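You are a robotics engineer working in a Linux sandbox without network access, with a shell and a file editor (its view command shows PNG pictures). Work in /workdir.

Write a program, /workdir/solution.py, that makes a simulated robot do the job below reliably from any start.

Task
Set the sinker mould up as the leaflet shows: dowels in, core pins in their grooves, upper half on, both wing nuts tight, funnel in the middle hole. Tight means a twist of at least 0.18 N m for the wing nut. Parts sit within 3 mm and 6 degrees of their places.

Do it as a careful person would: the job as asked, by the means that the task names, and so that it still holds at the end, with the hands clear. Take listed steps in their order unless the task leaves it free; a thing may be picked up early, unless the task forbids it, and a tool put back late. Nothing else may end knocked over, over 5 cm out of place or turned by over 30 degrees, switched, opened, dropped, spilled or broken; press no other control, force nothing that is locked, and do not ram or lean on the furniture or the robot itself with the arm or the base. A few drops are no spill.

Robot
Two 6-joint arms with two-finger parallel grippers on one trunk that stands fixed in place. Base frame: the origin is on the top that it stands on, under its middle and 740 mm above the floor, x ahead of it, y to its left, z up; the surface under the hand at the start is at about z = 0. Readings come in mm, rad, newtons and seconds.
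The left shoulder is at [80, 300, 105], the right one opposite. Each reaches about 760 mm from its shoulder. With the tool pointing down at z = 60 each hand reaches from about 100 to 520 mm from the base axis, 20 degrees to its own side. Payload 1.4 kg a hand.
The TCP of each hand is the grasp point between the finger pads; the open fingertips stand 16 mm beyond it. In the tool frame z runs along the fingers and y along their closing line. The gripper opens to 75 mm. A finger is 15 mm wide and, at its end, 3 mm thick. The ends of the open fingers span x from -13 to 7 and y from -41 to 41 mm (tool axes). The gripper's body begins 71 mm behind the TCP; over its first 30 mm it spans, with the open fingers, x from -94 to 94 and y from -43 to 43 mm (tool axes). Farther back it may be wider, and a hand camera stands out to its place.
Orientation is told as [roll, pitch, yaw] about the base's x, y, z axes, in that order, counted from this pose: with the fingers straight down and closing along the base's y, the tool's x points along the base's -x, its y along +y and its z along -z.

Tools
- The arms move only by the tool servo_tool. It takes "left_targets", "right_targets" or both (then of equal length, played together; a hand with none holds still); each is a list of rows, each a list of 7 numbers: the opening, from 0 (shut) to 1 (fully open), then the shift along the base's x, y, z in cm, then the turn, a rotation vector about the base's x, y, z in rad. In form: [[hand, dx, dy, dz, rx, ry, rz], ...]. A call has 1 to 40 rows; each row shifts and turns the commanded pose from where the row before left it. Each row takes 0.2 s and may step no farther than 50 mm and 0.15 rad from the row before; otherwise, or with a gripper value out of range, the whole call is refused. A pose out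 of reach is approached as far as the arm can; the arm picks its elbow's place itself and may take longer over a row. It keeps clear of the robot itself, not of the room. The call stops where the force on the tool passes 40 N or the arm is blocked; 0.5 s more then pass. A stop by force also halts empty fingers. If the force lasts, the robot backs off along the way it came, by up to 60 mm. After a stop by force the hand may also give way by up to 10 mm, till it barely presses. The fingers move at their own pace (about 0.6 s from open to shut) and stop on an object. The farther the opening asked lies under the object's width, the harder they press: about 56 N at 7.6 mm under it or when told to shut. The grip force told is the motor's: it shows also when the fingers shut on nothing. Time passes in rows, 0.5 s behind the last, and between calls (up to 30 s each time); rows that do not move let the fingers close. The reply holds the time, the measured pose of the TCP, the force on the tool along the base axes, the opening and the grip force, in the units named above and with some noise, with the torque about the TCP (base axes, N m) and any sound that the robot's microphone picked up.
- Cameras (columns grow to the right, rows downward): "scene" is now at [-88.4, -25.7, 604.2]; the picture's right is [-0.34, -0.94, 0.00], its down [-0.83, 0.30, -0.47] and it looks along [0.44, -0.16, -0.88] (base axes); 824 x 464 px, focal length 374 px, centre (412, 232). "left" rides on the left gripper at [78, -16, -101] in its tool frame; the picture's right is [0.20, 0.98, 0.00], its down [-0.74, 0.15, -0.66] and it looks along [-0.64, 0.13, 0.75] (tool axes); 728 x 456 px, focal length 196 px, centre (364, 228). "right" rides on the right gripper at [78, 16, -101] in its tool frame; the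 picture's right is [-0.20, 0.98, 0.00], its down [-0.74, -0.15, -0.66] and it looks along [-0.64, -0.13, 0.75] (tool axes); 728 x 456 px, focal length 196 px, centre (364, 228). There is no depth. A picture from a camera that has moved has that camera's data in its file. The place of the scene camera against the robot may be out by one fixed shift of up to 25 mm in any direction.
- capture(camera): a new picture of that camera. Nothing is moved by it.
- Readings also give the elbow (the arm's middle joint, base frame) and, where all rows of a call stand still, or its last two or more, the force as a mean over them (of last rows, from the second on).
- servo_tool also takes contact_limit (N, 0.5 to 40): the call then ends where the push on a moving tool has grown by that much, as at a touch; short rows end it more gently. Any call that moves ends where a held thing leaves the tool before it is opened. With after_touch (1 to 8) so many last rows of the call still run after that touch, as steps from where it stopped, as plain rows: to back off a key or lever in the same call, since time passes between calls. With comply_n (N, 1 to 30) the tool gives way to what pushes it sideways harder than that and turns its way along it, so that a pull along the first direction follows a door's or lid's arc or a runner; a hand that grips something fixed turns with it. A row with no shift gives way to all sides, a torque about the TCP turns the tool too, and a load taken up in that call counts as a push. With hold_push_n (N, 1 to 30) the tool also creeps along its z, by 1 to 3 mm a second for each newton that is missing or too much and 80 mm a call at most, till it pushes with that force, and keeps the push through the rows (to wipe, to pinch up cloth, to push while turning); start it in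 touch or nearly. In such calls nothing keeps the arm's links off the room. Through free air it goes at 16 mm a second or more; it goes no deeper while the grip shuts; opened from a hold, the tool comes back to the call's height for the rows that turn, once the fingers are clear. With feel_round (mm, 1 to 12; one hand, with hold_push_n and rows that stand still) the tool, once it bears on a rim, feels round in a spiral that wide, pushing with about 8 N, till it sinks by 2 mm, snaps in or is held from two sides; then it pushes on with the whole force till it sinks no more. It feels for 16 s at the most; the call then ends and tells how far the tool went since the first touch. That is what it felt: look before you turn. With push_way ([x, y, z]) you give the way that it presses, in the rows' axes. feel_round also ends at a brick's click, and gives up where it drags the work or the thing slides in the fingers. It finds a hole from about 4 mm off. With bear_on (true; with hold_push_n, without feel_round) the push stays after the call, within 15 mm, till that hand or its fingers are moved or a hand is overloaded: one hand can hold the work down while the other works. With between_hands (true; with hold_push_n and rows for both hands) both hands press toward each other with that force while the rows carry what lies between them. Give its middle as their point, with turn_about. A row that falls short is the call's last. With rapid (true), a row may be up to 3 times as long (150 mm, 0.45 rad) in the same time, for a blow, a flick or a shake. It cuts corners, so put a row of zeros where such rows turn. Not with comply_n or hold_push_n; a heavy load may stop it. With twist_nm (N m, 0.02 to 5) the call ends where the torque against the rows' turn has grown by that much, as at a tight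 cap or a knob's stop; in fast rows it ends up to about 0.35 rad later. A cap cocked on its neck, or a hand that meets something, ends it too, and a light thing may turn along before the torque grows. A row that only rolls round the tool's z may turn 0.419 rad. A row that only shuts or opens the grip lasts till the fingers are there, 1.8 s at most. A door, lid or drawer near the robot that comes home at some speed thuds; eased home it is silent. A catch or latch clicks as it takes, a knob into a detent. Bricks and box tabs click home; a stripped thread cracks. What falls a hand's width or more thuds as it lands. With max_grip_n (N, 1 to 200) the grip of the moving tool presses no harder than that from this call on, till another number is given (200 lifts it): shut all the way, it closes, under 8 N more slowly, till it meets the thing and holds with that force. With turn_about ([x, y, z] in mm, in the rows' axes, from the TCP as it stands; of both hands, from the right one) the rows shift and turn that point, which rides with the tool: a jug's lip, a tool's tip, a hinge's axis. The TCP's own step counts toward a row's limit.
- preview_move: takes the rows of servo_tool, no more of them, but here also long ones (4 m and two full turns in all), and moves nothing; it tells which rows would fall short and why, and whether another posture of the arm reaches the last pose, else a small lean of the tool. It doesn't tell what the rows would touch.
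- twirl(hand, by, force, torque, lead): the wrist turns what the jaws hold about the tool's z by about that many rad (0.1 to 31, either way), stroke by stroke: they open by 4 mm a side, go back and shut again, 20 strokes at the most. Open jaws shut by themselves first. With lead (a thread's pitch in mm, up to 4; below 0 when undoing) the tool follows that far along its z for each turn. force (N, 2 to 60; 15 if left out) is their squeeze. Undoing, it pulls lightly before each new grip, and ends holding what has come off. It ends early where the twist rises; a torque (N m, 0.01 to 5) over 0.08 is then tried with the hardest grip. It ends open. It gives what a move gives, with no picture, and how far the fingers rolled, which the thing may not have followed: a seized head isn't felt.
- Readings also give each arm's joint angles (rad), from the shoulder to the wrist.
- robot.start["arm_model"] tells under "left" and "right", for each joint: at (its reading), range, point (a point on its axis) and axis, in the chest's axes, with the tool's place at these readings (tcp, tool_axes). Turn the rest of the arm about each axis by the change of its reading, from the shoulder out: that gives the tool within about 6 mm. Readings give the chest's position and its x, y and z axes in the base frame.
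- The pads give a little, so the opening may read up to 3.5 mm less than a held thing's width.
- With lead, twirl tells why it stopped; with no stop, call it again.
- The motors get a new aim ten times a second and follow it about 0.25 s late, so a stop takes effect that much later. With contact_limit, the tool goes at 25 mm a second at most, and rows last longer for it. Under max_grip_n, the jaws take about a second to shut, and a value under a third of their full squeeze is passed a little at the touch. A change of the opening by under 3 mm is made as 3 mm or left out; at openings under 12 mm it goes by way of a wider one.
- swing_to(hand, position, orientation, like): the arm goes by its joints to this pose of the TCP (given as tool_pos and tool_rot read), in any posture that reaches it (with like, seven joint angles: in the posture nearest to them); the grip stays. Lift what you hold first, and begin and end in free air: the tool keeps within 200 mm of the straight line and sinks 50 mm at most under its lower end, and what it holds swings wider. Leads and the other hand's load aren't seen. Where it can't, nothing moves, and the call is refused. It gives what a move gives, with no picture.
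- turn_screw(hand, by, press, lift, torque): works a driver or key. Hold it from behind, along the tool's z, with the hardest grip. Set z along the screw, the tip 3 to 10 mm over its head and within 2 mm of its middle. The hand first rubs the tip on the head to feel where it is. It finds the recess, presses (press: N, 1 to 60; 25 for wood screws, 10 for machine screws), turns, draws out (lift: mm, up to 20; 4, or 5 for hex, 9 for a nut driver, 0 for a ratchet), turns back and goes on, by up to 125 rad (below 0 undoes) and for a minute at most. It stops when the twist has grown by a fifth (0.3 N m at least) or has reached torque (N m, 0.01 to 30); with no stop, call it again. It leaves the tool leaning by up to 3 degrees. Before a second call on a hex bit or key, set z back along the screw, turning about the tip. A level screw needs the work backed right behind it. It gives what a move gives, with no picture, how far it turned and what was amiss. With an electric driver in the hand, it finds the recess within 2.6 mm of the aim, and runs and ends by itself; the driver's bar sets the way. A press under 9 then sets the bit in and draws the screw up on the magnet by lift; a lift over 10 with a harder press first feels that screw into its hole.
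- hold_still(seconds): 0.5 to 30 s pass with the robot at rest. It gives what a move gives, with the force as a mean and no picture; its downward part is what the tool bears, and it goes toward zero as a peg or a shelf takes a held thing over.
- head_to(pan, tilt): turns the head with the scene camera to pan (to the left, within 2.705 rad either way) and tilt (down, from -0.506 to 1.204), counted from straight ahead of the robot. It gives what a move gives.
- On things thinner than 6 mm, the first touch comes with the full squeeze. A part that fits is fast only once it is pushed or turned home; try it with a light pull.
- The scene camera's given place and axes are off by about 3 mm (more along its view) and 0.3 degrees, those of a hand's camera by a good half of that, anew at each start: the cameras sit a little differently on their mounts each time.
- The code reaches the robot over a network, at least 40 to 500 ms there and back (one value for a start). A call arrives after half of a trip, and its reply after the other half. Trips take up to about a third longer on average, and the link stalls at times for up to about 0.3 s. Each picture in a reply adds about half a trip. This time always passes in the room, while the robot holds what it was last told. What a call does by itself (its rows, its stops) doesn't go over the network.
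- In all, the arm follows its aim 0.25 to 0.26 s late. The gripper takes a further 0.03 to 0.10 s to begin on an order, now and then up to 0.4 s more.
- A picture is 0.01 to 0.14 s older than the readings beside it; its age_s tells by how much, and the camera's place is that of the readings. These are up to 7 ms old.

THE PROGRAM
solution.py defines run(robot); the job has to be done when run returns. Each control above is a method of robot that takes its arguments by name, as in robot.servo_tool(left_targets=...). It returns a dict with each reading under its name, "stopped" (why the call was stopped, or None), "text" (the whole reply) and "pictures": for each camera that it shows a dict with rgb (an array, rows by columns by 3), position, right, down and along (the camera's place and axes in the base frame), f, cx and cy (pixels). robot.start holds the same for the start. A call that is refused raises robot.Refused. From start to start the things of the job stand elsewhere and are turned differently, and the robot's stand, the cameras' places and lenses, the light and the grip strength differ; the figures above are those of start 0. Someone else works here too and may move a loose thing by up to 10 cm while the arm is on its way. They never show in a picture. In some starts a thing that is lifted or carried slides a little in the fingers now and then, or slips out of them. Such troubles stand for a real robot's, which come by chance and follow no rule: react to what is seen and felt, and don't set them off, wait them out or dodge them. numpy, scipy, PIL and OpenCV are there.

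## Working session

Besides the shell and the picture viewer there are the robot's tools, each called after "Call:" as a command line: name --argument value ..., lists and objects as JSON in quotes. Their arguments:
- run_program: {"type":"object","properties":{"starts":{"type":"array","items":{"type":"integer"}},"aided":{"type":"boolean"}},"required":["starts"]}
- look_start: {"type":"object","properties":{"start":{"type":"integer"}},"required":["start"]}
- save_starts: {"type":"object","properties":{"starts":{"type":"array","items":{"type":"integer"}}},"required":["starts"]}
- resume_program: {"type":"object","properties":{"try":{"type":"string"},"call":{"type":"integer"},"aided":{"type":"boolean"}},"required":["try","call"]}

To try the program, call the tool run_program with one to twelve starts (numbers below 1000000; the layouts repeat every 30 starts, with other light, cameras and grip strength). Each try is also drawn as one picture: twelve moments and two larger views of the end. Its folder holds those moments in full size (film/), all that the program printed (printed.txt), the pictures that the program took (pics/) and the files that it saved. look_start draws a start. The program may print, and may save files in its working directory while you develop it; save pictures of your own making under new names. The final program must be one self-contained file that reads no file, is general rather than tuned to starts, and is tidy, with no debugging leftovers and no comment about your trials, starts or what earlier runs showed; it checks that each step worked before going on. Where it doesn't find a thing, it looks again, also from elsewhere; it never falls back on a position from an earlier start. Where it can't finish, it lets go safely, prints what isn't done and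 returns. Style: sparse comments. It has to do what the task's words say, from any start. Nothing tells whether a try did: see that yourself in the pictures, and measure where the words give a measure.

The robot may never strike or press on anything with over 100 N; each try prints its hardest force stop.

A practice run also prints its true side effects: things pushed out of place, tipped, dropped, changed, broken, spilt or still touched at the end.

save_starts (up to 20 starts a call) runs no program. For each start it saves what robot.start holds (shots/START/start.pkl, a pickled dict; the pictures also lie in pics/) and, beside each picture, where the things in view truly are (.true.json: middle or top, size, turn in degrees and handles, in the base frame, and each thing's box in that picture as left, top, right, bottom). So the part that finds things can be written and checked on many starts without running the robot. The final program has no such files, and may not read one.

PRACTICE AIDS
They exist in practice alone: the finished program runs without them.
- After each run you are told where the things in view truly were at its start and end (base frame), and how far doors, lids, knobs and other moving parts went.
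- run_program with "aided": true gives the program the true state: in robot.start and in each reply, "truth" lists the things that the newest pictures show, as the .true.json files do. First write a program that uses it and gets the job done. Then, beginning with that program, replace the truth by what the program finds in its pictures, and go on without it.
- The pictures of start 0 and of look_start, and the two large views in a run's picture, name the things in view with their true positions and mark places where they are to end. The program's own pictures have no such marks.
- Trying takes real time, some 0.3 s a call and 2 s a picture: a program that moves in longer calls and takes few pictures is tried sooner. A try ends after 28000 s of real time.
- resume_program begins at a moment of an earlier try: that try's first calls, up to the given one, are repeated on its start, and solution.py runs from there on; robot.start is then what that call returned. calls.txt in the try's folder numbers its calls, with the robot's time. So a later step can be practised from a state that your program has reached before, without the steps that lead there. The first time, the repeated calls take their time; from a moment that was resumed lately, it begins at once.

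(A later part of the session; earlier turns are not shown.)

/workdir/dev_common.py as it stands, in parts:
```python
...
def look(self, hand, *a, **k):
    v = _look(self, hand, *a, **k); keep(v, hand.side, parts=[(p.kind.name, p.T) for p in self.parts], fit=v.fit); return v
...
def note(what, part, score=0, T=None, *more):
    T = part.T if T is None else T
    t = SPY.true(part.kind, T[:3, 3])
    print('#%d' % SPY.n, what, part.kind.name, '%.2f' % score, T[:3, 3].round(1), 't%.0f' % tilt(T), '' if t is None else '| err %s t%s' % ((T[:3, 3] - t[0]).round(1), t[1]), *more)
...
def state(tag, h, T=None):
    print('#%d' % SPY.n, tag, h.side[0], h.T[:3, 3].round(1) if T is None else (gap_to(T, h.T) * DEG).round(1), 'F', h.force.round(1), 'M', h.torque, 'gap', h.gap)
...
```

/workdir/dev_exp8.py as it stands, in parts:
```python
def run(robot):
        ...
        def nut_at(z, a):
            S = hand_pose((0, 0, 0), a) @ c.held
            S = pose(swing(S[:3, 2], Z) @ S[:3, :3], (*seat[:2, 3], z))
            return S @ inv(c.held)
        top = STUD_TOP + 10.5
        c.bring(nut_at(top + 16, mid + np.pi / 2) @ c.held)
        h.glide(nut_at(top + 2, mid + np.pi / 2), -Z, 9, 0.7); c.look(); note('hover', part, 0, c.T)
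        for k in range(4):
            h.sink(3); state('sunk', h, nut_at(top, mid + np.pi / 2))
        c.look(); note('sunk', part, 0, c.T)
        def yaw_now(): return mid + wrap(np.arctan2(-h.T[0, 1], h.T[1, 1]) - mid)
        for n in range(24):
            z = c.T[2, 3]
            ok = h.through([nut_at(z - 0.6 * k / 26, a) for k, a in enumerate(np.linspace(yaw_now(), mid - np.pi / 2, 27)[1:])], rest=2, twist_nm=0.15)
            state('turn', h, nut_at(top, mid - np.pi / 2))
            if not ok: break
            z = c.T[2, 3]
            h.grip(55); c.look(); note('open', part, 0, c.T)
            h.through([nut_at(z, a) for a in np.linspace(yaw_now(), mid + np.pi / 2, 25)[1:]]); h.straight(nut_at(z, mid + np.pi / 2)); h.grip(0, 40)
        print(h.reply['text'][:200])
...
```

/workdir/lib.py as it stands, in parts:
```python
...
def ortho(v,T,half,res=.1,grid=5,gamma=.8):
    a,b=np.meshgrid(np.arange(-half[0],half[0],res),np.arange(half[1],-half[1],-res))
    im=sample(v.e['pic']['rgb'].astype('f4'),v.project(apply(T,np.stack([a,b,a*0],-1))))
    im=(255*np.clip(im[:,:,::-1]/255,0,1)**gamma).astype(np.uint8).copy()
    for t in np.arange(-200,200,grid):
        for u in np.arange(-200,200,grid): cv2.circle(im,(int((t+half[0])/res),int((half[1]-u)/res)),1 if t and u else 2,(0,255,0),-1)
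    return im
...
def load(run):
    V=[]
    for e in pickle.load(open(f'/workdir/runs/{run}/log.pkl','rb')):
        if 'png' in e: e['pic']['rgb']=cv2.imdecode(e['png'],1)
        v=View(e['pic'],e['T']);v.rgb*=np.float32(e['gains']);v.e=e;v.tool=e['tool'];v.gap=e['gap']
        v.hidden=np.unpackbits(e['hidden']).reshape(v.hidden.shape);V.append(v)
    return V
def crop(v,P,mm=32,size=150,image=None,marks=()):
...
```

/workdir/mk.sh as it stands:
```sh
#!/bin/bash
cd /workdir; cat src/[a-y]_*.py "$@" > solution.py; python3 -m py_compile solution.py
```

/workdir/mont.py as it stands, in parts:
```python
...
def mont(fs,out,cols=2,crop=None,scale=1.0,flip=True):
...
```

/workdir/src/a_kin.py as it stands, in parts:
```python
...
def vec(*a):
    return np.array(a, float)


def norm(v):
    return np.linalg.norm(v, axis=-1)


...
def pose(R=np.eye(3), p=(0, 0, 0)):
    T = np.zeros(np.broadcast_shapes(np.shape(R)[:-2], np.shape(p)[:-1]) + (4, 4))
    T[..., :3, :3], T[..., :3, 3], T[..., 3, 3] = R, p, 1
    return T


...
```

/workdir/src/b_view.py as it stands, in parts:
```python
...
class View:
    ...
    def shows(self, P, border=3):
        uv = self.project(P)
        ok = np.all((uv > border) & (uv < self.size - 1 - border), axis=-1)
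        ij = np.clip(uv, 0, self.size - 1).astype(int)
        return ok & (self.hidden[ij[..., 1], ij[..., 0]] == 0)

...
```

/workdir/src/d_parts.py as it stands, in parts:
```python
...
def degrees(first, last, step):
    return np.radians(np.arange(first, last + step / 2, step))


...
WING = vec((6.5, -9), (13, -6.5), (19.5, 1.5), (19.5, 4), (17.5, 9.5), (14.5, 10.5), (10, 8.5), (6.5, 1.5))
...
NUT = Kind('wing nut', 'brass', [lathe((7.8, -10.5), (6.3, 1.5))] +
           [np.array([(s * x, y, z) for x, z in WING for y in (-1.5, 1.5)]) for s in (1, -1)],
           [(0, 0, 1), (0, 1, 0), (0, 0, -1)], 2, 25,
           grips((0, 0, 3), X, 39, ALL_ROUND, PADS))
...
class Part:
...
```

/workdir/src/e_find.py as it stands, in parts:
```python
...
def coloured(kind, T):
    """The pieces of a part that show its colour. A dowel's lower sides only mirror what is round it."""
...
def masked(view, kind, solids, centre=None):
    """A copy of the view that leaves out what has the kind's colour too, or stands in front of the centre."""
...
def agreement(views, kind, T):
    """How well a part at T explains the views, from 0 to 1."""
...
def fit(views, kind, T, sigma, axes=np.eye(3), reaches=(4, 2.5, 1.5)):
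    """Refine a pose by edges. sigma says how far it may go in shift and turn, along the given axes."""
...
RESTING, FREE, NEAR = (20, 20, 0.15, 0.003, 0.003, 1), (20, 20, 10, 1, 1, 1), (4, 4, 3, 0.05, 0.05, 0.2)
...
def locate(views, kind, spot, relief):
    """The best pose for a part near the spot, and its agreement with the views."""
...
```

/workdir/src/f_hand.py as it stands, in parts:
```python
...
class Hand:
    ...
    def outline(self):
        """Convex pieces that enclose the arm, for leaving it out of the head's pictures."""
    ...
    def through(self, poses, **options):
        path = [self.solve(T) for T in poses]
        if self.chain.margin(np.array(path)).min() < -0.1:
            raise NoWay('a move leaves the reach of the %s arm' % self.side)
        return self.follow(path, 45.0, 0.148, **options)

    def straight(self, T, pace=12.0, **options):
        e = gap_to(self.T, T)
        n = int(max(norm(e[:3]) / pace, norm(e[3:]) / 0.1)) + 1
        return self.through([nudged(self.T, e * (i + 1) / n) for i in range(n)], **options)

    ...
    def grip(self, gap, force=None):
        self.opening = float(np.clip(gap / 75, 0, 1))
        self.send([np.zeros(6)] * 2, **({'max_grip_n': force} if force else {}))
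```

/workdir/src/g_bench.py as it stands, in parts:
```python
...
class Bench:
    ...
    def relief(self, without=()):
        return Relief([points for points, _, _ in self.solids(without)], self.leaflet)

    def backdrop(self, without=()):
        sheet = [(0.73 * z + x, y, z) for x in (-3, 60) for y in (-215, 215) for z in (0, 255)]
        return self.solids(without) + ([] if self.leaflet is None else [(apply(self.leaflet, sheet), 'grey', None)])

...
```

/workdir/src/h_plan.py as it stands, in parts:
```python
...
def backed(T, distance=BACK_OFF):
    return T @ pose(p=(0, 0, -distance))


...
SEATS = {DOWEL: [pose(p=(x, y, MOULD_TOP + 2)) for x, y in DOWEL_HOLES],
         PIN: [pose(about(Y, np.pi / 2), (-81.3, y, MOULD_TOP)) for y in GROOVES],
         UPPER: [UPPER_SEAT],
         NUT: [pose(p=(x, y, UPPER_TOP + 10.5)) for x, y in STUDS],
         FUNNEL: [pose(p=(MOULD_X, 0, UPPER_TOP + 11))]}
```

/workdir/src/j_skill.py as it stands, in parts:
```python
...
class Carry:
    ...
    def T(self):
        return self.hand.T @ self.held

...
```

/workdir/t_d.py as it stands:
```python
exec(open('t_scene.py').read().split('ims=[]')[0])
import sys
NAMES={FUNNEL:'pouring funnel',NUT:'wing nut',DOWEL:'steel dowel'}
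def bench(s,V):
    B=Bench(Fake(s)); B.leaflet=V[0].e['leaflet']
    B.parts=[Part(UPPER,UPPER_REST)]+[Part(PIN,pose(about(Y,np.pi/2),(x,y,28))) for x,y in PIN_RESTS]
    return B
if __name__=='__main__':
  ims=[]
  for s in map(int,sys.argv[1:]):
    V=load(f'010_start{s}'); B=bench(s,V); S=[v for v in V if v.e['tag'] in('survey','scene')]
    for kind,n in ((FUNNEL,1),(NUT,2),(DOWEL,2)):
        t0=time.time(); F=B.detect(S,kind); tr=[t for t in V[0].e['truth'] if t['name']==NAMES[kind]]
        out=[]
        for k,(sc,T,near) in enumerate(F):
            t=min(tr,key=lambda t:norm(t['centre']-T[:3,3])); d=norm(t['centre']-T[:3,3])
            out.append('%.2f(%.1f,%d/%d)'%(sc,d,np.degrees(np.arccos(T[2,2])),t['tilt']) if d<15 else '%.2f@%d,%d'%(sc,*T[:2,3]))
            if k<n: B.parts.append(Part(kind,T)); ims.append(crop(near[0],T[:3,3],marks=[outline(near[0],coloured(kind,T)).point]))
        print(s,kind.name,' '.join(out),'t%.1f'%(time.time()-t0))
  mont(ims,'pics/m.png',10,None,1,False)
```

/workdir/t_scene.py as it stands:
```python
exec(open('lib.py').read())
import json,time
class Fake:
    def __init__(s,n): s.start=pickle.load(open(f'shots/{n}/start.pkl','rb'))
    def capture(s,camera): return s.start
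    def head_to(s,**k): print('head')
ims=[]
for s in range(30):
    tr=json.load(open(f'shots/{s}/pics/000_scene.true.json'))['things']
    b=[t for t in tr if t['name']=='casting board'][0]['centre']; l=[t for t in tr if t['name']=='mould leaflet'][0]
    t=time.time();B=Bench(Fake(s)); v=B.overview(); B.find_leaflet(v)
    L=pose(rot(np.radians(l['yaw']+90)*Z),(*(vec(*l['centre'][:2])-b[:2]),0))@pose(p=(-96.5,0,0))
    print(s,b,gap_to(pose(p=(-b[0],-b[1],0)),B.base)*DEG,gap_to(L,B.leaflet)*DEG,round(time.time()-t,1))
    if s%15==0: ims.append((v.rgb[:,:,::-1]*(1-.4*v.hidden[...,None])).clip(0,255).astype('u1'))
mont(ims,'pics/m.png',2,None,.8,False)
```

Call:
run_program --starts '[0]' --aided true

```text
start 0: the program ran to its end; ended at 429 s after 214 calls; force stops 0; side effects: none; picture: runs/018_start0/film.png
truly, at the start (base frame, mm): core pin middle [267.0, 210.0, 28.0], turned -90.0 degrees; core pin middle [267.0, 160.0, 28.0], turned -90.0 degrees; core pin middle [382.0, 210.0, 28.0], turned -90.0 degrees; core pin middle [382.0, 160.0, 28.0], turned -90.0 degrees; steel dowel middle [355.0, -141.0, 28.0], turned 32.0 degrees; steel dowel middle [220.0, -281.0, 6.0], turned 180.0 degrees; upper mould half middle [405.0, 0.0, 30.0], turned -90.0 degrees; pouring funnel middle [306.0, -172.0, 33.0], turned 29.0 degrees; wing nut middle [357.0, -291.0, 8.0], turned -91.0 degrees; wing nut middle [299.0, -241.0, 22.0], turned -115.0 degrees; casting board middle [340.0, 0.0, 14.0], turned -90.0 degrees; sinker mould middle [266.0, 0.0, 49.0], turned -90.0 degrees; mould leaflet middle [622.0, -29.0, 133.0], turned -88.0 degrees
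truly, at the end (base frame, mm): core pin middle [267.0, 210.0, 28.0], turned -90.0 degrees; core pin middle [267.0, 160.0, 28.0], turned -90.0 degrees; core pin middle [382.0, 210.0, 28.0], turned -90.0 degrees; core pin middle [382.0, 160.0, 28.0], turned -90.0 degrees; steel dowel middle [355.0, -141.0, 28.0], turned 32.0 degrees; steel dowel middle [220.0, -281.0, 6.0], turned 180.0 degrees; upper mould half middle [280.0, -1.0, 61.0], turned -90.0 degrees; pouring funnel middle [306.0, -172.0, 33.0], turned 29.0 degrees; wing nut middle [357.0, -291.0, 8.0], turned -91.0 degrees; wing nut middle [280.0, -85.0, 81.0], turned -144.0 degrees; sinker mould middle [266.0, 0.0, 49.0], turned -90.0 degrees; casting board middle [340.0, 0.0, 14.0], turned -90.0 degrees; mould leaflet middle [622.0, -29.0, 133.0], turned -88.0 degrees
1] t0
#179 turn r [  1.   -0.7 -13.1  -0.8   0.2   0.4] F [2.9 2.4 1.8] M [-0.11  0.07  0.02] gap 38.2
#181 open wing nut 0.00 [-59.1 -85.1  81.4] t1 | err [ 0.9 -0.1 -0.6] t0
#185 turn r [  0.6  -0.3 -13.9  -0.4   0.1   0.3] F [3.2 2.6 1.5] M [-0.18  0.13  0.04] gap 38.2
#187 open wing nut 0.00 [-59.4 -84.8  80.8] t0 | err [ 0.6  0.2 -1.2] t0
#191 turn r [  0.3   0.6 -14.9  -1.1   0.3   0.6] F [ 0.3  0.1 -1. ] M [ 0.01 -0.02  0.07] gap 38.2
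#193 open wing nut 0.00 [-59.4 -84.   80. ] t1 | err [ 0.6  1.  -1. ] t0
   #197 servo_tool STOP stopped in row 24 (right hand): the torque grew by the amount asked; the commanded pose is now the measured one []
#197 turn r [ -0.4   0.8 -15.9  -0.8   0.4  19. ] F [-2.9 -1.6  0.2] M [-0.09 -0.05 -0.09] gap 38.2
t: 408.3
left_tool_pos: [213.7, 534.5, 160.3]
left_tool_rot: [0.005, -0.305, 1.005]
left_contact_force: [0.4, -0.1, -0.9]
left_torque: [0.02, 0.02, -0.01]
left_finger_gap: 74.9
left_grip_force: 0.1
le
#198 tight r [ -0.2   0.4 -15.7  -0.8   0.3  17.8] F [2.3 2.2 1.2] M [-0.06  0.08  0.04] gap 38.2
#199 tight r [ -0.1   0.4 -15.7  -0.8   0.4  15.8] F [2.2 1.9 1.3] M [ 0.02 -0.03  0.08] gap 38.2
#200 tight r [ -0.1   0.6 -15.7  -0.8   0.3  13.4] F [2.1 1.5 1.4] M [-0.01  0.    0.11] gap 38.2
#201 tight r [ -0.2   0.6 -15.7  -0.8   0.4  11.4] F [2.1 0.8 0.6] M [ 0.1  -0.04  0.13] gap 38.2
#202 tight r [ -0.1   0.6 -15.7  -0.9   0.3   9.1] F [1.8 0.5 1. ] M [ 0.08 -0.03  0.11] gap 38.2
#203 tight r [ -0.1   0.7 -15.7  -0.9   0.3   6.8] F [2.7 0.7 1.2] M [ 0.08 -0.05  0.15] gap 38.2
#204 tight r [ -0.1   0.6 -15.7  -0.8   0.3   4.2] F [2.6 2.2 1.9] M [-0.15  0.08  0.07] gap 38.2
#205 tight r [ -0.3   0.8 -15.7  -0.9   0.1   1.7] F [2.3 1.9 1. ] M [-0.09  0.09  0.09] gap 38.2
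#206 tight r [ -0.3   0.9 -15.7  -0.9   0.2  -0.3] F [1.6 0.8 1. ] M [ 0.01 -0.05  0.09] gap 38.2
#207 tight r [ -0.3   1.  -15.7  -0.8   0.1  -2.7] F [3.2 2.  2.4] M [-0.14  0.13  0.11] gap 38.2
#208 tight r [ -0.4   1.  -15.8  -0.8   0.1  -4.7] F [3.5 2.  2.5] M [-0.13  0.09  0.12] gap 38.2
#209 tight r [ -0.3   1.1 -15.7  -0.8   0.   -6.5] F [3.3 1.6 1.5] M [-0.12  0.01  0.19] gap 38.2
#210 tight r [ -0.    1.  -15.9  -0.7  -0.   -9. ] F [2.7 1.9 1.3] M [-0.1   0.14  0.16] gap 38.2
#211 tight r [ -0.2   1.1 -15.7  -0.6  -0.2 -11.1] F [3.9 3.  1.8] M [-0.11  0.18  0.23] gap 38.2
#212 end wing nut 0.00 [-60.4 -83.9  78.8] t1 | err [-0.4  1.1 -2.2] t0
#213 open r [ -1.    1.2 -15.6  -0.8   0.1 -11.6] F [0.8 0.6 1.1] M [-0.01 -0.07  0.09] gap 55.1
```

```bash
cd /workdir && sed -n '/PLAN/,$p' runs/018_start0/printed.txt | cut -c1-170 | head -42
```

```text
PLAN 12.5 right 39 -48,-239,30 y-26 p37 r0 -> 70,-247,35 y-89 p-42 r0 False
#76 refresh wing nut 0.43 [ -41.7 -242.7   21.8] t89 | err [ 0.3  0.3 -0.2] t90
#82 at grip 1.5 1.5 r [-0.9 -0.3  0.1 -0.2  0.1  0.1] F [-2.2  0.8  4.9] M [ 0.09 -0.04  0.03] gap 56.9
#84 shut r [ 0.1 -0.4  0.6 -0.1 -0.3  0.4] F [-1.   1.2  3.5] M [-0.09  0.09  0.02] gap 37.4
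#87 lifted wing nut 0.00 [ -43.8 -243.1   35.3] t88 | err [-0.8  0.9  0.3] t88 [-0.22 -0.   12.15]
#89 brought wing nut 0.00 [  70.1 -238.6   45.9] t10 | err [0.1 0.4 0.9] t11
#98 laid r [0.7 1.2 1.  0.1 0.  0. ] F [ 0.3 -0.9  2.4] M [-0.08  0.05  0.05] gap 37.4
#99 laid wing nut 0.00 [  71.3 -240.5   26.6] t10 | err [0.3 0.5 0.6] t11
#103 examine wing nut 0.79 [  72.  -242.9   24.5] t0 | err [ 0.   0.1 -0.5] t0
#105 examine wing nut 0.77 [  72.2 -242.8   24.5] t0 | err [ 0.2  0.2 -0.5] t0
PLAN 5.1 right 39 72,-242,34 y72 p0 r0 -> -60,-85,104 y150 p0 r0 True
#108 refresh wing nut 0.87 [  72.1 -242.8   24.7] t1 | err [ 0.1  0.2 -0.3] t0
#113 at grip 6.1 6.1 r [ 1.  -0.8 -0.2  0.  -0.1 -0.1] F [3.8 2.1 0.9] M [-0.06  0.1  -0.04] gap 57.6
#115 shut r [ 1.2  0.  -1.8  0.   0.  -0. ] F [0.3 0.2 0.3] M [-0.01  0.   -0.01] gap 38.2
#118 lifted wing nut 0.00 [  73.6 -244.    40.4] t1 | err [ 0.6 -1.   1.4] t1 [ 0.34 -0.    8.17]
#120 brought wing nut 0.00 [-59.7 -86.6 112.9] t1 | err [0.3 0.4 1.9] t1
#125 hover wing nut 0.00 [-60.4 -85.7  96.3] t0 | err [0.6 0.3 1.3] t1
#126 sunk r [-0.7  0.6  0.8 -0.4 -0.  -0.3] F [ 1.2 -0.4  1.2] M [0.02 0.08 0.02] gap 38.2
#127 sunk r [-0.2  0.8 -2.1 -0.3 -0.3 -0.3] F [ 1.2 -0.2  1.1] M [-0.01  0.08  0.01] gap 38.2
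#128 sunk r [ 0.2  0.3 -4.  -0.2 -0.4 -0.4] F [-0.1  0.3  1.8] M [0.01 0.02 0.04] gap 38.2
#129 sunk r [ 0.2  0.1 -5.  -0.4 -0.6 -0.3] F [1.6 1.2 4.9] M [-0.02  0.14  0.02] gap 38.2
#130 sunk wing nut 0.00 [-59.6 -85.   89.6] t1 | err [0.4 0.  1.6] t0
#131 turn r [ 0.   1.  -6.8  0.2 -0.9  0.6] F [1.6 1.3 1.7] M [-0.01 -0.04  0.02] gap 38.2
#133 open wing nut 0.00 [-60.4 -85.8  86. ] t1 | err [-0.4 -0.8 -1. ] t0
#137 turn r [ 0.5 -0.1 -7.8 -0.6 -0.1  0.3] F [3.  2.5 1.1] M [-0.13  0.09  0.03] gap 38.2
#139 open wing nut 0.00 [-60.1 -84.7  86.3] t1 | err [-0.1  0.3 -0.7] t0
#143 turn r [ 0.9 -0.5 -8.7 -0.7 -0.1  1. ] F [1.5 1.4 0.3] M [-0.05  0.    0.08] gap 38.2
#145 open wing nut 0.00 [-59.5 -86.   85.9] t1 | err [ 0.5 -1.  -0.1] t0
#149 turn r [-0.2  0.9 -9.  -0.8  0.   0.7] F [1.9 1.7 0.7] M [-0.05  0.07  0.03] gap 38.2
#151 open wing nut 0.00 [-60.8 -84.9  84.5] t1 | err [-0.8  0.1 -1.5] t0
#155 turn r [  0.2   0.2 -10.6  -0.5   0.3   0.8] F [2.7 2.8 1. ] M [-0.13  0.02  0.05] gap 38.2
#157 open wing nut 0.00 [-60.3 -84.6  83.6] t1 | err [-0.3  0.4 -1.4] t0
#161 turn r [ -0.3   0.5 -12.2  -0.4   0.    0.2] F [3.2 2.1 1.3] M [-0.1   0.1   0.03] gap 38.2
#163 open wing nut 0.00 [-60.3 -85.   82.4] t0 | err [-0.3  0.  -1.6] t0
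#167 turn r [  0.3   0.6 -12.2  -0.7  -0.1   0.7] F [1.1 1.2 0.8] M [-0.06  0.01  0.06] gap 38.2
#169 open wing nut 0.00 [-59.8 -84.7  82.4] t1 | err [ 0.2  0.3 -1.6] t0
#173 turn r [  0.5   0.5 -12.7  -1.   -0.3   0.8] F [1.1 0.6 1.5] M [ 0.07 -0.1  -0.01] gap 38.2
#175 open wing nut 0.00 [-60.2 -85.   80.9] t1 | err [-0.2  0.  -2.1] t0
#179 turn r [  1.   -0.7 -13.1  -0.8   0.2   0.4] F [2.9 2.4 1.8] M [-0.11  0.07  0.02] gap 38.2
#181 open wing nut 0.00 [-59.1 -85.1  81.4] t1 | err [ 0.9 -0.1 -0.6] t0
#185 turn r [  0.6  -0.3 -13.9  -0.4   0.1   0.3] F [3.2 2.6 1.5] M [-0.18  0.13  0.04] gap 38.2
#187 open wing nut 0.00 [-59.4 -84.8  80.8] t0 | err [ 0.6  0.2 -1.2] t0
```

```bash
cd /workdir && python3 - <<'E'
s=open('/workdir/dev_exp8.py').read()
a=s.index("        for n in range(24):"); b=s.index("    finally")
s=s[:a]+'''        def regrip(a1):
            z = c.T[2, 3]
            h.grip(55)
            h.through([nut_at(z, a) for a in np.linspace(yaw_now(), a1, 25)[1:]]); h.straight(nut_at(z, a1)); h.grip(0, 200)
        for n in range(9):
            z = c.T[2, 3]
            h.through([nut_at(z - 0.5 * k / 26, a) for k, a in enumerate(np.linspace(yaw_now(), mid - np.pi / 2, 27)[1:])], rest=2)
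            regrip(yaw_now() + np.pi)
        z = c.T[2, 3]
        for n in range(6):
            out = []
            for a in np.linspace(mid + np.pi / 2, mid - np.pi / 2, 13)[1:]:
                h.through([nut_at(c.T[2, 3], a)], rest=2); out.append(h.torque[2])
                if h.reply['stopped'] or h.torque[2] > 1.6: break
            print(n, np.array(out), 'z', c.T[2, 3].round(1), h.gap, np.degrees(yaw_now() - mid).round())
            if len(out) < 12: break
            regrip(yaw_now() + np.pi)
        c.look(); note('end', part, 0, c.T); print(h.reply['text'][-300:])
        h.grip(55); state('open', h, nut_at(top, mid - np.pi / 2)); h.straight(backed(h.T))
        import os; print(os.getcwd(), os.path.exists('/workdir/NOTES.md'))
'''+s[b:]
open('/workdir/dev_exp9.py','w').write(s)
E
./mk.sh dev_common.py dev_exp9.py
```

```text
(no output)
```

Call:
run_program --starts '[0,8,23]' --aided true

```text
start 0: the program crashed; ended at 124 s after 73 calls; force stops 0; side effects: none; picture: runs/019_start0/film.png
truly, at the start (base frame, mm): core pin middle [267.0, 210.0, 28.0], turned -90.0 degrees; core pin middle [267.0, 160.0, 28.0], turned -90.0 degrees; core pin middle [382.0, 210.0, 28.0], turned -90.0 degrees; core pin middle [382.0, 160.0, 28.0], turned -90.0 degrees; steel dowel middle [355.0, -141.0, 28.0], turned 32.0 degrees; steel dowel middle [220.0, -281.0, 6.0], turned 180.0 degrees; upper mould half middle [405.0, 0.0, 30.0], turned -90.0 degrees; pouring funnel middle [306.0, -172.0, 33.0], turned 29.0 degrees; wing nut middle [357.0, -291.0, 8.0], turned -91.0 degrees; wing nut middle [299.0, -241.0, 22.0], turned -115.0 degrees; casting board middle [340.0, 0.0, 14.0], turned -90.0 degrees; sinker mould middle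 [266.0, 0.0, 49.0], turned -90.0 degrees; mould leaflet middle [622.0, -29.0, 133.0], turned -88.0 degrees
truly, at the end (base frame, mm): core pin middle [268.0, 210.0, 28.0], turned -90.0 degrees; core pin middle [268.0, 160.0, 28.0], turned -90.0 degrees; core pin middle [383.0, 210.0, 28.0], turned -90.0 degrees; core pin middle [383.0, 160.0, 28.0], turned -90.0 degrees; steel dowel middle [355.0, -141.0, 28.0], turned 32.0 degrees; steel dowel middle [220.0, -281.0, 6.0], turned 180.0 degrees; upper mould half middle [279.0, -1.0, 61.0], turned -90.0 degrees; pouring funnel middle [358.0, -185.0, 29.0], turned 43.0 degrees; wing nut middle [357.0, -291.0, 8.0], turned -91.0 degrees; wing nut middle [298.0, -243.0, 22.0], turned -115.0 degrees; casting board middle [340.0, 0.0, 14.0], turned -90.0 degrees; sinker mould middle [266.0, 0.0, 49.0], turned -90.0 degrees; mould leaflet middle [622.0, -29.0, 133.0], turned -88.0 degrees
#24 examine funnel 0.88 [  18.6 -185.7   28.2] t65 | err [ 0.6 -0.7 -0.8] t66
#26 examine funnel 0.89 [  18.4 -185.4   28.1] t65 | err [ 0.4 -0.4 -0.9] t66
#28 examine wing nut 0.86 [  16.9 -290.8    7.8] t90 | err [-0.1  0.2 -0.2] t90
#30 examine wing nut 0.88 [  17.1 -291.1    7.8] t90 | err [ 0.1 -0.1 -0.2] t90
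#32 examine wing nut 0.88 [ -41.9 -242.4   21.8] t90 | err [ 0.1  0.6 -0.2] t90
#34 examine wing nut 0.89 [ -41.9 -242.8   21.8] t90 | err [ 0.1  0.2 -0.2] t90
#36 examine dowel 0.70 [-120.4 -281.1    6. ] t90 | err [-0.4 -0.1  0. ] t90
#38 examine dowel 0.78 [-119.9 -281.3    6. ] t90 | err [ 0.1 -0.3  0. ] t90
#40 examine dowel 0.79 [  15.3 -141.1   28. ] t0 | err [ 0.3 -0.1 -0. ] t0
#42 examine dowel 0.78 [  15.2 -141.1   28. ] t0 | err [ 0.2 -0.1 -0. ] t0
#45 refresh upper half 0.97 [65.2  0.  30.3] t0 | err [0.2 0.  0.3] t0
#50 at grip 12.1 12.1 r [-1.4  0.4 -3.3 -0.1 -0.   0.1] F [1.1 0.4 1.3] M [-0.05  0.02  0.02] gap 74.9
#52 shut r [-1.2  1.2 -4.   0.   0.   0.4] F [-0.3 -0.4  0.4] M [ 0.06 -0.12 -0.01] gap 55.8
#55 lifted upper half 0.00 [58.9 -3.9 37.8] t2 | err [-0.1  0.1  0.8] t2 [ 1.15 -0.   10.69]
#57 brought upper half 0.00 [-60.1  -0.1 105.6] t1 | err [-0.1 -0.1  0.6] t1
#61 hover r [-0.6 -0.3 34.4 -0.1 -0.3  0. ] F [ 2.6  3.  -2.7] M [-0.03  0.07  0.06] gap 55.8
#62 hover upper half 0.00 [-60.2  -0.5  95.3] t0 | err [-0.2  0.5  0.3] t0
#63 sunk r [-0.  -1.7  3.4  0.3 -0.3 -0.2] F [ 0.7  0.7 -3.6] M [-0.03 -0.01  0.01] gap 55.8
#67 examine upper half 0.90 [-60.5  -1.   61.1] t0 | err [ 0.5 -0.   0.1] t0
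#69 examine upper half 0.90 [-60.7  -1.1  61.4] t0 | err [ 0.3 -0.1  0.4] t0
#71 examine wing nut 0.86 [ -42.2 -241.4   25.4] t92 | err [-0.2  1.6  3.4] t90
#73 examine wing nut 0.87 [ -41.7 -243.    21.3] t83 | err [ 0.3 -0.  -0.7] t90
Traceback (most recent call last):
  File "solution.py", line 1605, in run
    print('PLAN', '%.1f' % m.cost, m.hand.side, m.width, show(m.start @ m.grip), '->', show(m.end @ m.grip), m.final)
                           ^^^^^^
AttributeError: 'NoneType' object has no attribute 'cost'

start 8: the program crashed; ended at 127 s after 77 calls; force stops 0; side effects: none; picture: runs/019_start8/film.png
truly, at the start (base frame, mm): core pin middle [267.0, 210.0, 28.0], turned -90.0 degrees; core pin middle [267.0, 160.0, 28.0], turned -90.0 degrees; core pin middle [382.0, 210.0, 28.0], turned -90.0 degrees; core pin middle [382.0, 160.0, 28.0], turned -90.0 degrees; steel dowel middle [370.0, -241.0, 28.0], turned 0.0 degrees; steel dowel middle [352.0, -278.0, 14.0], turned 126.0 degrees; upper mould half middle [405.0, 0.0, 30.0], turned -90.0 degrees; pouring funnel middle [450.0, -214.0, 33.0], turned 178.0 degrees; wing nut middle [333.0, -218.0, 22.0], turned -106.0 degrees; wing nut middle [316.0, -293.0, 8.0], turned 93.0 degrees; casting board middle [340.0, 0.0, 14.0], turned -90.0 degrees; mould leaflet middle [607.0, 41.0, 133.0], turned -91.0 degrees; sinker mould middle [266.0, 0.0, 49.0], turned -90.0 degrees
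truly, at the end (base frame, mm): core pin middle [267.0, 210.0, 28.0], turned -90.0 degrees; core pin middle [267.0, 160.0, 28.0], turned -90.0 degrees; core pin middle [382.0, 210.0, 28.0], turned -90.0 degrees; core pin middle [382.0, 160.0, 28.0], turned -90.0 degrees; steel dowel middle [370.0, -241.0, 28.0], turned 0.0 degrees; steel dowel middle [352.0, -278.0, 14.0], turned 126.0 degrees; upper mould half middle [279.0, -1.0, 61.0], turned -90.0 degrees; pouring funnel middle [450.0, -214.0, 33.0], turned 178.0 degrees; wing nut middle [333.0, -218.0, 22.0], turned -106.0 degrees; wing nut middle [316.0, -293.0, 8.0], turned 93.0 degrees; casting board middle [340.0, 0.0, 14.0], turned -90.0 degrees; sinker mould middle [266.0, 0.0, 49.0], turned -90.0 degrees; mould leaflet middle [607.0, 41.0, 133.0], turned -91.0 degrees
#24 examine funnel 0.84 [ 111.5 -214.1   33. ] t0 | err [ 1.5 -0.1  0. ] t3
#26 examine funnel 0.85 [ 111.8 -214.1   33. ] t0 | err [ 1.8 -0.1  0. ] t3
#28 examine wing nut 0.87 [ -24.1 -293.3    7.8] t90 | err [-0.1 -0.3 -0.2] t90
#30 examine wing nut 0.88 [ -23.7 -293.2    7.8] t90 | err [ 0.3 -0.2 -0.2] t90
#32 examine wing nut 0.85 [  -6.5 -217.8   21.8] t90 | err [ 0.5  0.2 -0.2] t90
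#34 examine wing nut 0.85 [  -7.4 -218.1   21.8] t90 | err [-0.4 -0.1 -0.2] t90
#36 examine dowel 0.69 [  29.9 -241.    28. ] t0 | err [-0.1 -0.  -0. ] t0
#38 examine dowel 0.68 [  30.1 -241.    28. ] t0 | err [ 0.1 -0.   0. ] t0
#40 examine dowel 0.70 [  30.1 -240.8   28. ] t0 | err [ 0.1  0.2 -0. ] t0
#42 examine dowel 0.68 [  12.1 -278.1   14. ] t0 | err [ 0.1 -0.1 -0. ] t0
#44 examine dowel 0.71 [  12.2 -278.2   14. ] t0 | err [ 0.2 -0.2 -0. ] t0
#48 refresh upper half 0.97 [65.1 -0.1 30.3] t0 | err [ 0.1 -0.1  0.3] t0
#53 at grip 16.8 16.8 l [ 1.4  0.3  1.5  0.1 -0.1  0.1] F [ 3.  -2.6  1.5] M [0.01 0.09 0.03] gap 75.1
#55 shut l [-0.   0.3 -0.7 -0.1  0.3  0.2] F [-1.   1.6  0.7] M [-0.33 -0.12 -0.02] gap 55.7
#58 lifted upper half 0.00 [61.8  3.4 39.3] t2 | err [-0.2  0.4  0.3] t2 [ 0.58  0.   14.3 ]
#60 brought upper half 0.00 [-57.3  -2.2 105. ] t1 | err [-0.3  0.8  1. ] t1
#64 hover l [ 0.7  0.  35.8 -0.2 -0.1 -0.1] F [ 1.1 -2.2 -4.1] M [0.06 0.   0.01] gap 55.7
#65 hover upper half 0.00 [-60.5  -0.6  97.1] t0 | err [0.5 0.4 0.1] t1
#66 sunk l [-0.5 -0.6  0.3 -0.3 -0.5 -0. ] F [ 0.7 -0.2 -2.6] M [ 0.16  0.08 -0.04] gap 55.7
#70 examine upper half 0.85 [-60.9  -0.6  62.2] t0 | err [0.1 0.4 1.2] t0
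#72 examine upper half 0.89 [-60.7  -0.7  62.2] t1 | err [0.3 0.3 1.2] t0
#75 examine wing nut 0.84 [  -6.8 -218.6   21.8] t90 | err [ 0.2 -0.6 -0.2] t90
#77 examine wing nut 0.84 [  -6.9 -218.2   23. ] t85 | err [ 0.1 -0.2  1. ] t90
Traceback (most recent call last):
  File "solution.py", line 1605, in run
    print('PLAN', '%.1f' % m.cost, m.hand.side, m.width, show(m.start @ m.grip), '->', show(m.end @ m.grip), m.final)
                           ^^^^^^
AttributeError: 'NoneType' object has no attribute 'cost'

start 23: the program crashed; ended at 136 s after 79 calls; force stops 0; side effects: none; picture: runs/019_start23/film.png
truly, at the start (base frame, mm): core pin middle [267.0, 210.0, 28.0], turned -90.0 degrees; core pin middle [267.0, 160.0, 28.0], turned -90.0 degrees; core pin middle [382.0, 210.0, 28.0], turned -90.0 degrees; core pin middle [382.0, 160.0, 28.0], turned -90.0 degrees; steel dowel middle [210.0, -177.0, 28.0], turned -174.0 degrees; steel dowel middle [408.0, -279.0, 14.0], turned 94.0 degrees; upper mould half middle [405.0, 0.0, 30.0], turned -90.0 degrees; pouring funnel middle [168.0, -198.0, 19.0], turned 81.0 degrees; wing nut middle [367.0, -219.0, 22.0], turned -94.0 degrees; wing nut middle [268.0, -290.0, 8.0], turned 120.0 degrees; casting board middle [340.0, 0.0, 14.0], turned -90.0 degrees; sinker mould middle [266.0, 0.0, 49.0], turned -90.0 degrees; mould leaflet middle [612.0, -3.0, 133.0], turned -90.0 degrees
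truly, at the end (base frame, mm): core pin middle [267.0, 210.0, 28.0], turned -90.0 degrees; core pin middle [267.0, 160.0, 28.0], turned -90.0 degrees; core pin middle [382.0, 210.0, 28.0], turned -90.0 degrees; core pin middle [382.0, 160.0, 28.0], turned -90.0 degrees; steel dowel middle [210.0, -177.0, 28.0], turned -174.0 degrees; steel dowel middle [408.0, -279.0, 14.0], turned 94.0 degrees; upper mould half middle [279.0, 1.0, 61.0], turned -90.0 degrees; pouring funnel middle [168.0, -198.0, 19.0], turned 81.0 degrees; wing nut middle [367.0, -221.0, 22.0], turned -94.0 degrees; wing nut middle [268.0, -290.0, 8.0], turned 120.0 degrees; casting board middle [340.0, 0.0, 14.0], turned -90.0 degrees; sinker mould middle [266.0, 0.0, 49.0], turned -90.0 degrees; mould leaflet middle [612.0, -3.0, 133.0], turned -90.0 degrees
#24 examine funnel 0.95 [-171.7 -198.3   19. ] t0 | err [ 0.3 -0.3  0. ] t0
#26 examine funnel 0.89 [-172.  -197.8   19.1] t0 | err [0.  0.2 0.1] t0
#28 examine wing nut 0.85 [  26.8 -217.7   26.7] t85 | err [-0.2  1.3  4.7] t90
#30 examine wing nut 0.87 [  27.4 -219.4   21.8] t90 | err [ 0.4 -0.4 -0.2] t90
#32 examine wing nut 0.88 [ -71.8 -290.2    7.8] t90 | err [ 0.2 -0.2 -0.2] t90
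#34 examine wing nut 0.88 [ -71.6 -290.1    7.8] t90 | err [ 0.4 -0.1 -0.2] t90
#36 examine dowel 0.76 [-130.  -177.2   28. ] t0 | err [-0.  -0.2 -0. ] t0
#38 examine dowel 0.76 [-130.  -177.3   28. ] t0 | err [ 0.  -0.3 -0. ] t0
#40 examine dowel 0.74 [  68.  -279.2   14. ] t0 | err [-0.  -0.2 -0. ] t0
#42 examine dowel 0.77 [  68.2 -279.1   14. ] t0 | err [ 0.2 -0.1  0. ] t0
#46 refresh upper half 0.96 [65.2 -0.2 30. ] t0 | err [ 0.2 -0.2  0. ] t0
#51 at grip 14.0 14.0 l [-0.4 -1.2 -1.3 -0.1 -0.   0.1] F [ 6.  -4.7  0.3] M [ 0.06  0.09 -0.02] gap 75.0
#53 shut l [-0.3 -0.4 -2.8 -0.1  0.1  0.2] F [0.4 0.3 0.1] M [-0.02  0.13 -0.02] gap 55.9
#56 lifted upper half 0.00 [61.   3.1 41.2] t1 | err [-0.   0.1  0.2] t1 [ 0.65  0.   12.02]
#58 brought upper half 0.00 [-61.9   0.1 103.1] t2 | err [ 0.1 -0.9  1.1] t2
#66 hover l [ 0.1  0.2 32.3  0.3  0.1 -0.1] F [ 0.4 -0.9 -3.3] M [ 0.02  0.01 -0.02] gap 55.9
#67 hover upper half 0.00 [-60.6  -0.2  93.2] t0 | err [-0.6 -0.2  0.2] t0
#68 sunk l [-0.7  0.8  2.4 -0.1 -0.4 -0.1] F [-0.  -1.1 -3.5] M [0.1  0.01 0.01] gap 55.9
#72 examine upper half 0.92 [-60.4   0.7  61.4] t0 | err [ 0.6 -0.3  0.4] t0
#74 examine upper half 0.90 [-60.3   0.6  61.2] t0 | err [ 0.7 -0.4  0.2] t0
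#77 examine wing nut 0.83 [  26.8 -219.4   25.4] t89 | err [-0.2  1.6  3.4] t90
#79 examine wing nut 0.86 [  27.6 -221.6   23.3] t82 | err [ 0.6 -0.6  1.3] t90
Traceback (most recent call last):
  File "solution.py", line 1605, in run
    print('PLAN', '%.1f' % m.cost, m.hand.side, m.width, show(m.start @ m.grip), '->', show(m.end @ m.grip), m.final)
                           ^^^^^^
AttributeError: 'NoneType' object has no attribute 'cost'
```

```bash
cd /workdir && cat > t_v.py <<'E'
exec(open('t_d.py').read().split("if __name__")[0])
K={k.name:k for k in SEATS}
ims=[]
for s,ns,P in ((0,(32,34),(-42,-243,22)),(0,(71,73),(-42,-243,22)),(8,(32,34),(-7,-218,22)),(8,(75,77),(-7,-218,22)),(23,(28,30),(27,-219,22)),(23,(77,79),(27,-221,22))):
    V=load(f'019_start{s}'); B=Bench(Fake(s)); W=[v for v in V if v.e['n'] in ns]; P=vec(*P)
    B.parts=[Part(K[k],T) for k,T in W[-1].e['parts'] if norm(T[:3,3]-P)>15]
    M=[masked(v,NUT,B.backdrop(),P) for v in W]
    sc,T=locate(M,NUT,P,B.relief())
    T2=fit(M,NUT,T,FREE)
    print(s,ns,'%.2f'%sc,T[:3,3].round(1),np.degrees(np.arcsin(T[2,:3])).round(),'free %.2f'%agreement(M,NUT,T2),T2[:3,3].round(1),np.degrees(np.arcsin(T2[2,:3])).round(),[v.T[:3,3].round() for v in W],[v.e['fit'] for v in W])
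    for v in W: ims.append(crop(v,P,28,300,marks=[outline(v,coloured(NUT,T)).point]))
mont(ims,'pics/m.png',4,None,1,False)
E
python3 t_v.py
```

```text
0 (32, 34) 0.89 [ -41.9 -242.8   21.8] [ 0. 90.  0.] free 0.89 [ -41.7 -242.9   21.1] [-8. 80.  6.] [array([ -54., -218.,  181.]), array([ -68., -256.,  184.])] [(160, 161), (301, 303)]
0 (71, 73) 0.87 [ -41.7 -243.    21.2] [-14.  75.   6.] free 0.89 [ -41.7 -243.    21.1] [-13.  75.   6.] [array([ -58., -217.,  181.]), array([ -66., -260.,  184.])] [(181, 181), (324, 335)]
8 (32, 34) 0.84 [  -7.  -217.9   21. ] [ 15.  69. -14.] free 0.86 [  -7.2 -217.8   21.3] [ 15.  70. -13.] [array([ -26., -191.,  185.]), array([ -34., -235.,  180.])] [(154, 154), (367, 374)]
8 (75, 77) 0.84 [  -6.9 -218.2   23. ] [19. 71.  5.] free 0.86 [  -7.  -218.3   23.1] [19. 71.  4.] [array([ -26., -192.,  184.]), array([ -33., -236.,  182.])] [(166, 166), (385, 420)]
23 (28, 30) 0.87 [  27.4 -219.4   21.8] [-0. 90.  0.] free 0.88 [  27.9 -219.6   22.5] [-11.  76.   9.] [array([   8., -191.,  185.]), array([  -2., -235.,  185.])] [(146, 146), (411, 461)]
23 (77, 79) 0.86 [  27.8 -221.6   22.8] [-22.  66.   8.] free 0.88 [  27.5 -221.6   23.6] [-22.  67.   7.] [array([  12., -190.,  182.]), array([  -4., -239.,  186.])] [(145, 146), (432, 515)]
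```

View /workdir/pics/m.png

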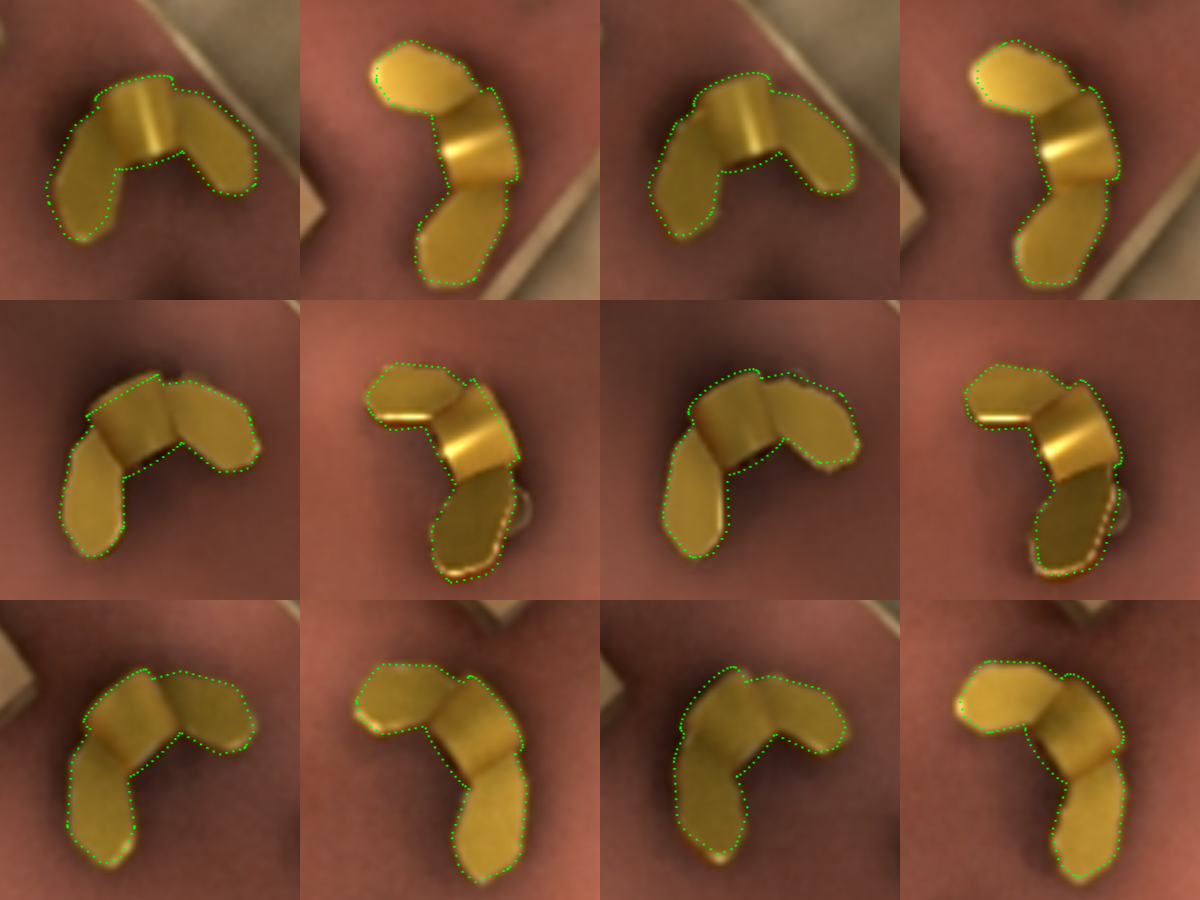

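```bash
cd /workdir && cat > t_v.py <<'E'
exec(open('t_d.py').read().split("if __name__")[0])
K={k.name:k for k in SEATS}
ims=[]
for s in (0,12,17,28,21):
    V=load(f'010_start{s}'); B=bench(s,V)
    for t in V[0].e['truth']:
        if t['name']=='wing nut' and t['tilt']==90:
            P=t['centre']; W=sorted([v for v in V[1:] if v.shows(P)],key=lambda v:norm(v.T[:3,3]-P))[:5]
            M=[masked(v,NUT,B.backdrop(),P) for v in W]
            sc,T=locate(M[:3],NUT,P,B.relief()); T=fit(M,NUT,T,(3,3,3,.01,.01,.3) if 0 else (3,3,3,1,.02,1),np.array([T[:3,2],np.cross(Z,T[:3,2]),Z]).T)
            print(s,P,(T[:3,3]-P).round(1),np.degrees(np.arcsin(T[2,:3])).round(),'%.2f'%agreement(M,NUT,T))
            S=T@pose(np.array([X,Z,-Y]).T); im=ortho(W[0],S,(23,14),.1,5)
            for sg in (1,-1):
                cv2.polylines(im,[np.round((WING*(sg,-1)+(23,14))*10).astype('i4')],True,(255,0,255),1)
            ims.append(im)
mont(ims[:9],'pics/m.png',3,None,1,False)
E
python3 t_v.py
```

```text
0 [  17. -291.    8.] [ 0.5  0.1 -1. ] [ 5. 85. -0.] 0.87
0 [ -41. -241.   22.] [-0.2  0.1 -0. ] [-0. 89.  1.] 0.90
12 [ 147. -240.   22.] [ 0.2  0.3 -1. ] [ 1. 89. -0.] 0.87
12 [148. -85.  22.] [ 0.5 -0.5 -0.7] [-1. 89. -0.] 0.85
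17 [ 121. -134.   22.] [ 0.8  0.4 -0.7] [-0. 90. -0.] 0.89
17 [-153. -279.    8.] [-0.  -0.1  0.2] [-1. 89.  0.] 0.88
28 [  25. -294.    8.] [-0.3 -0.2 -0.4] [ 0. 89.  1.] 0.87
28 [148.  34.  22.] [ 0.9  0.8 -1.2] [ 1. 89. -0.] 0.83
21 [172.  21.   8.] [ 1.6 -0.2 -2.6] [14. 75.  5.] 0.84
21 [ -42. -311.    8.] [ 0.1 -0.1 -0.3] [ 1. 89.  1.] 0.65
```

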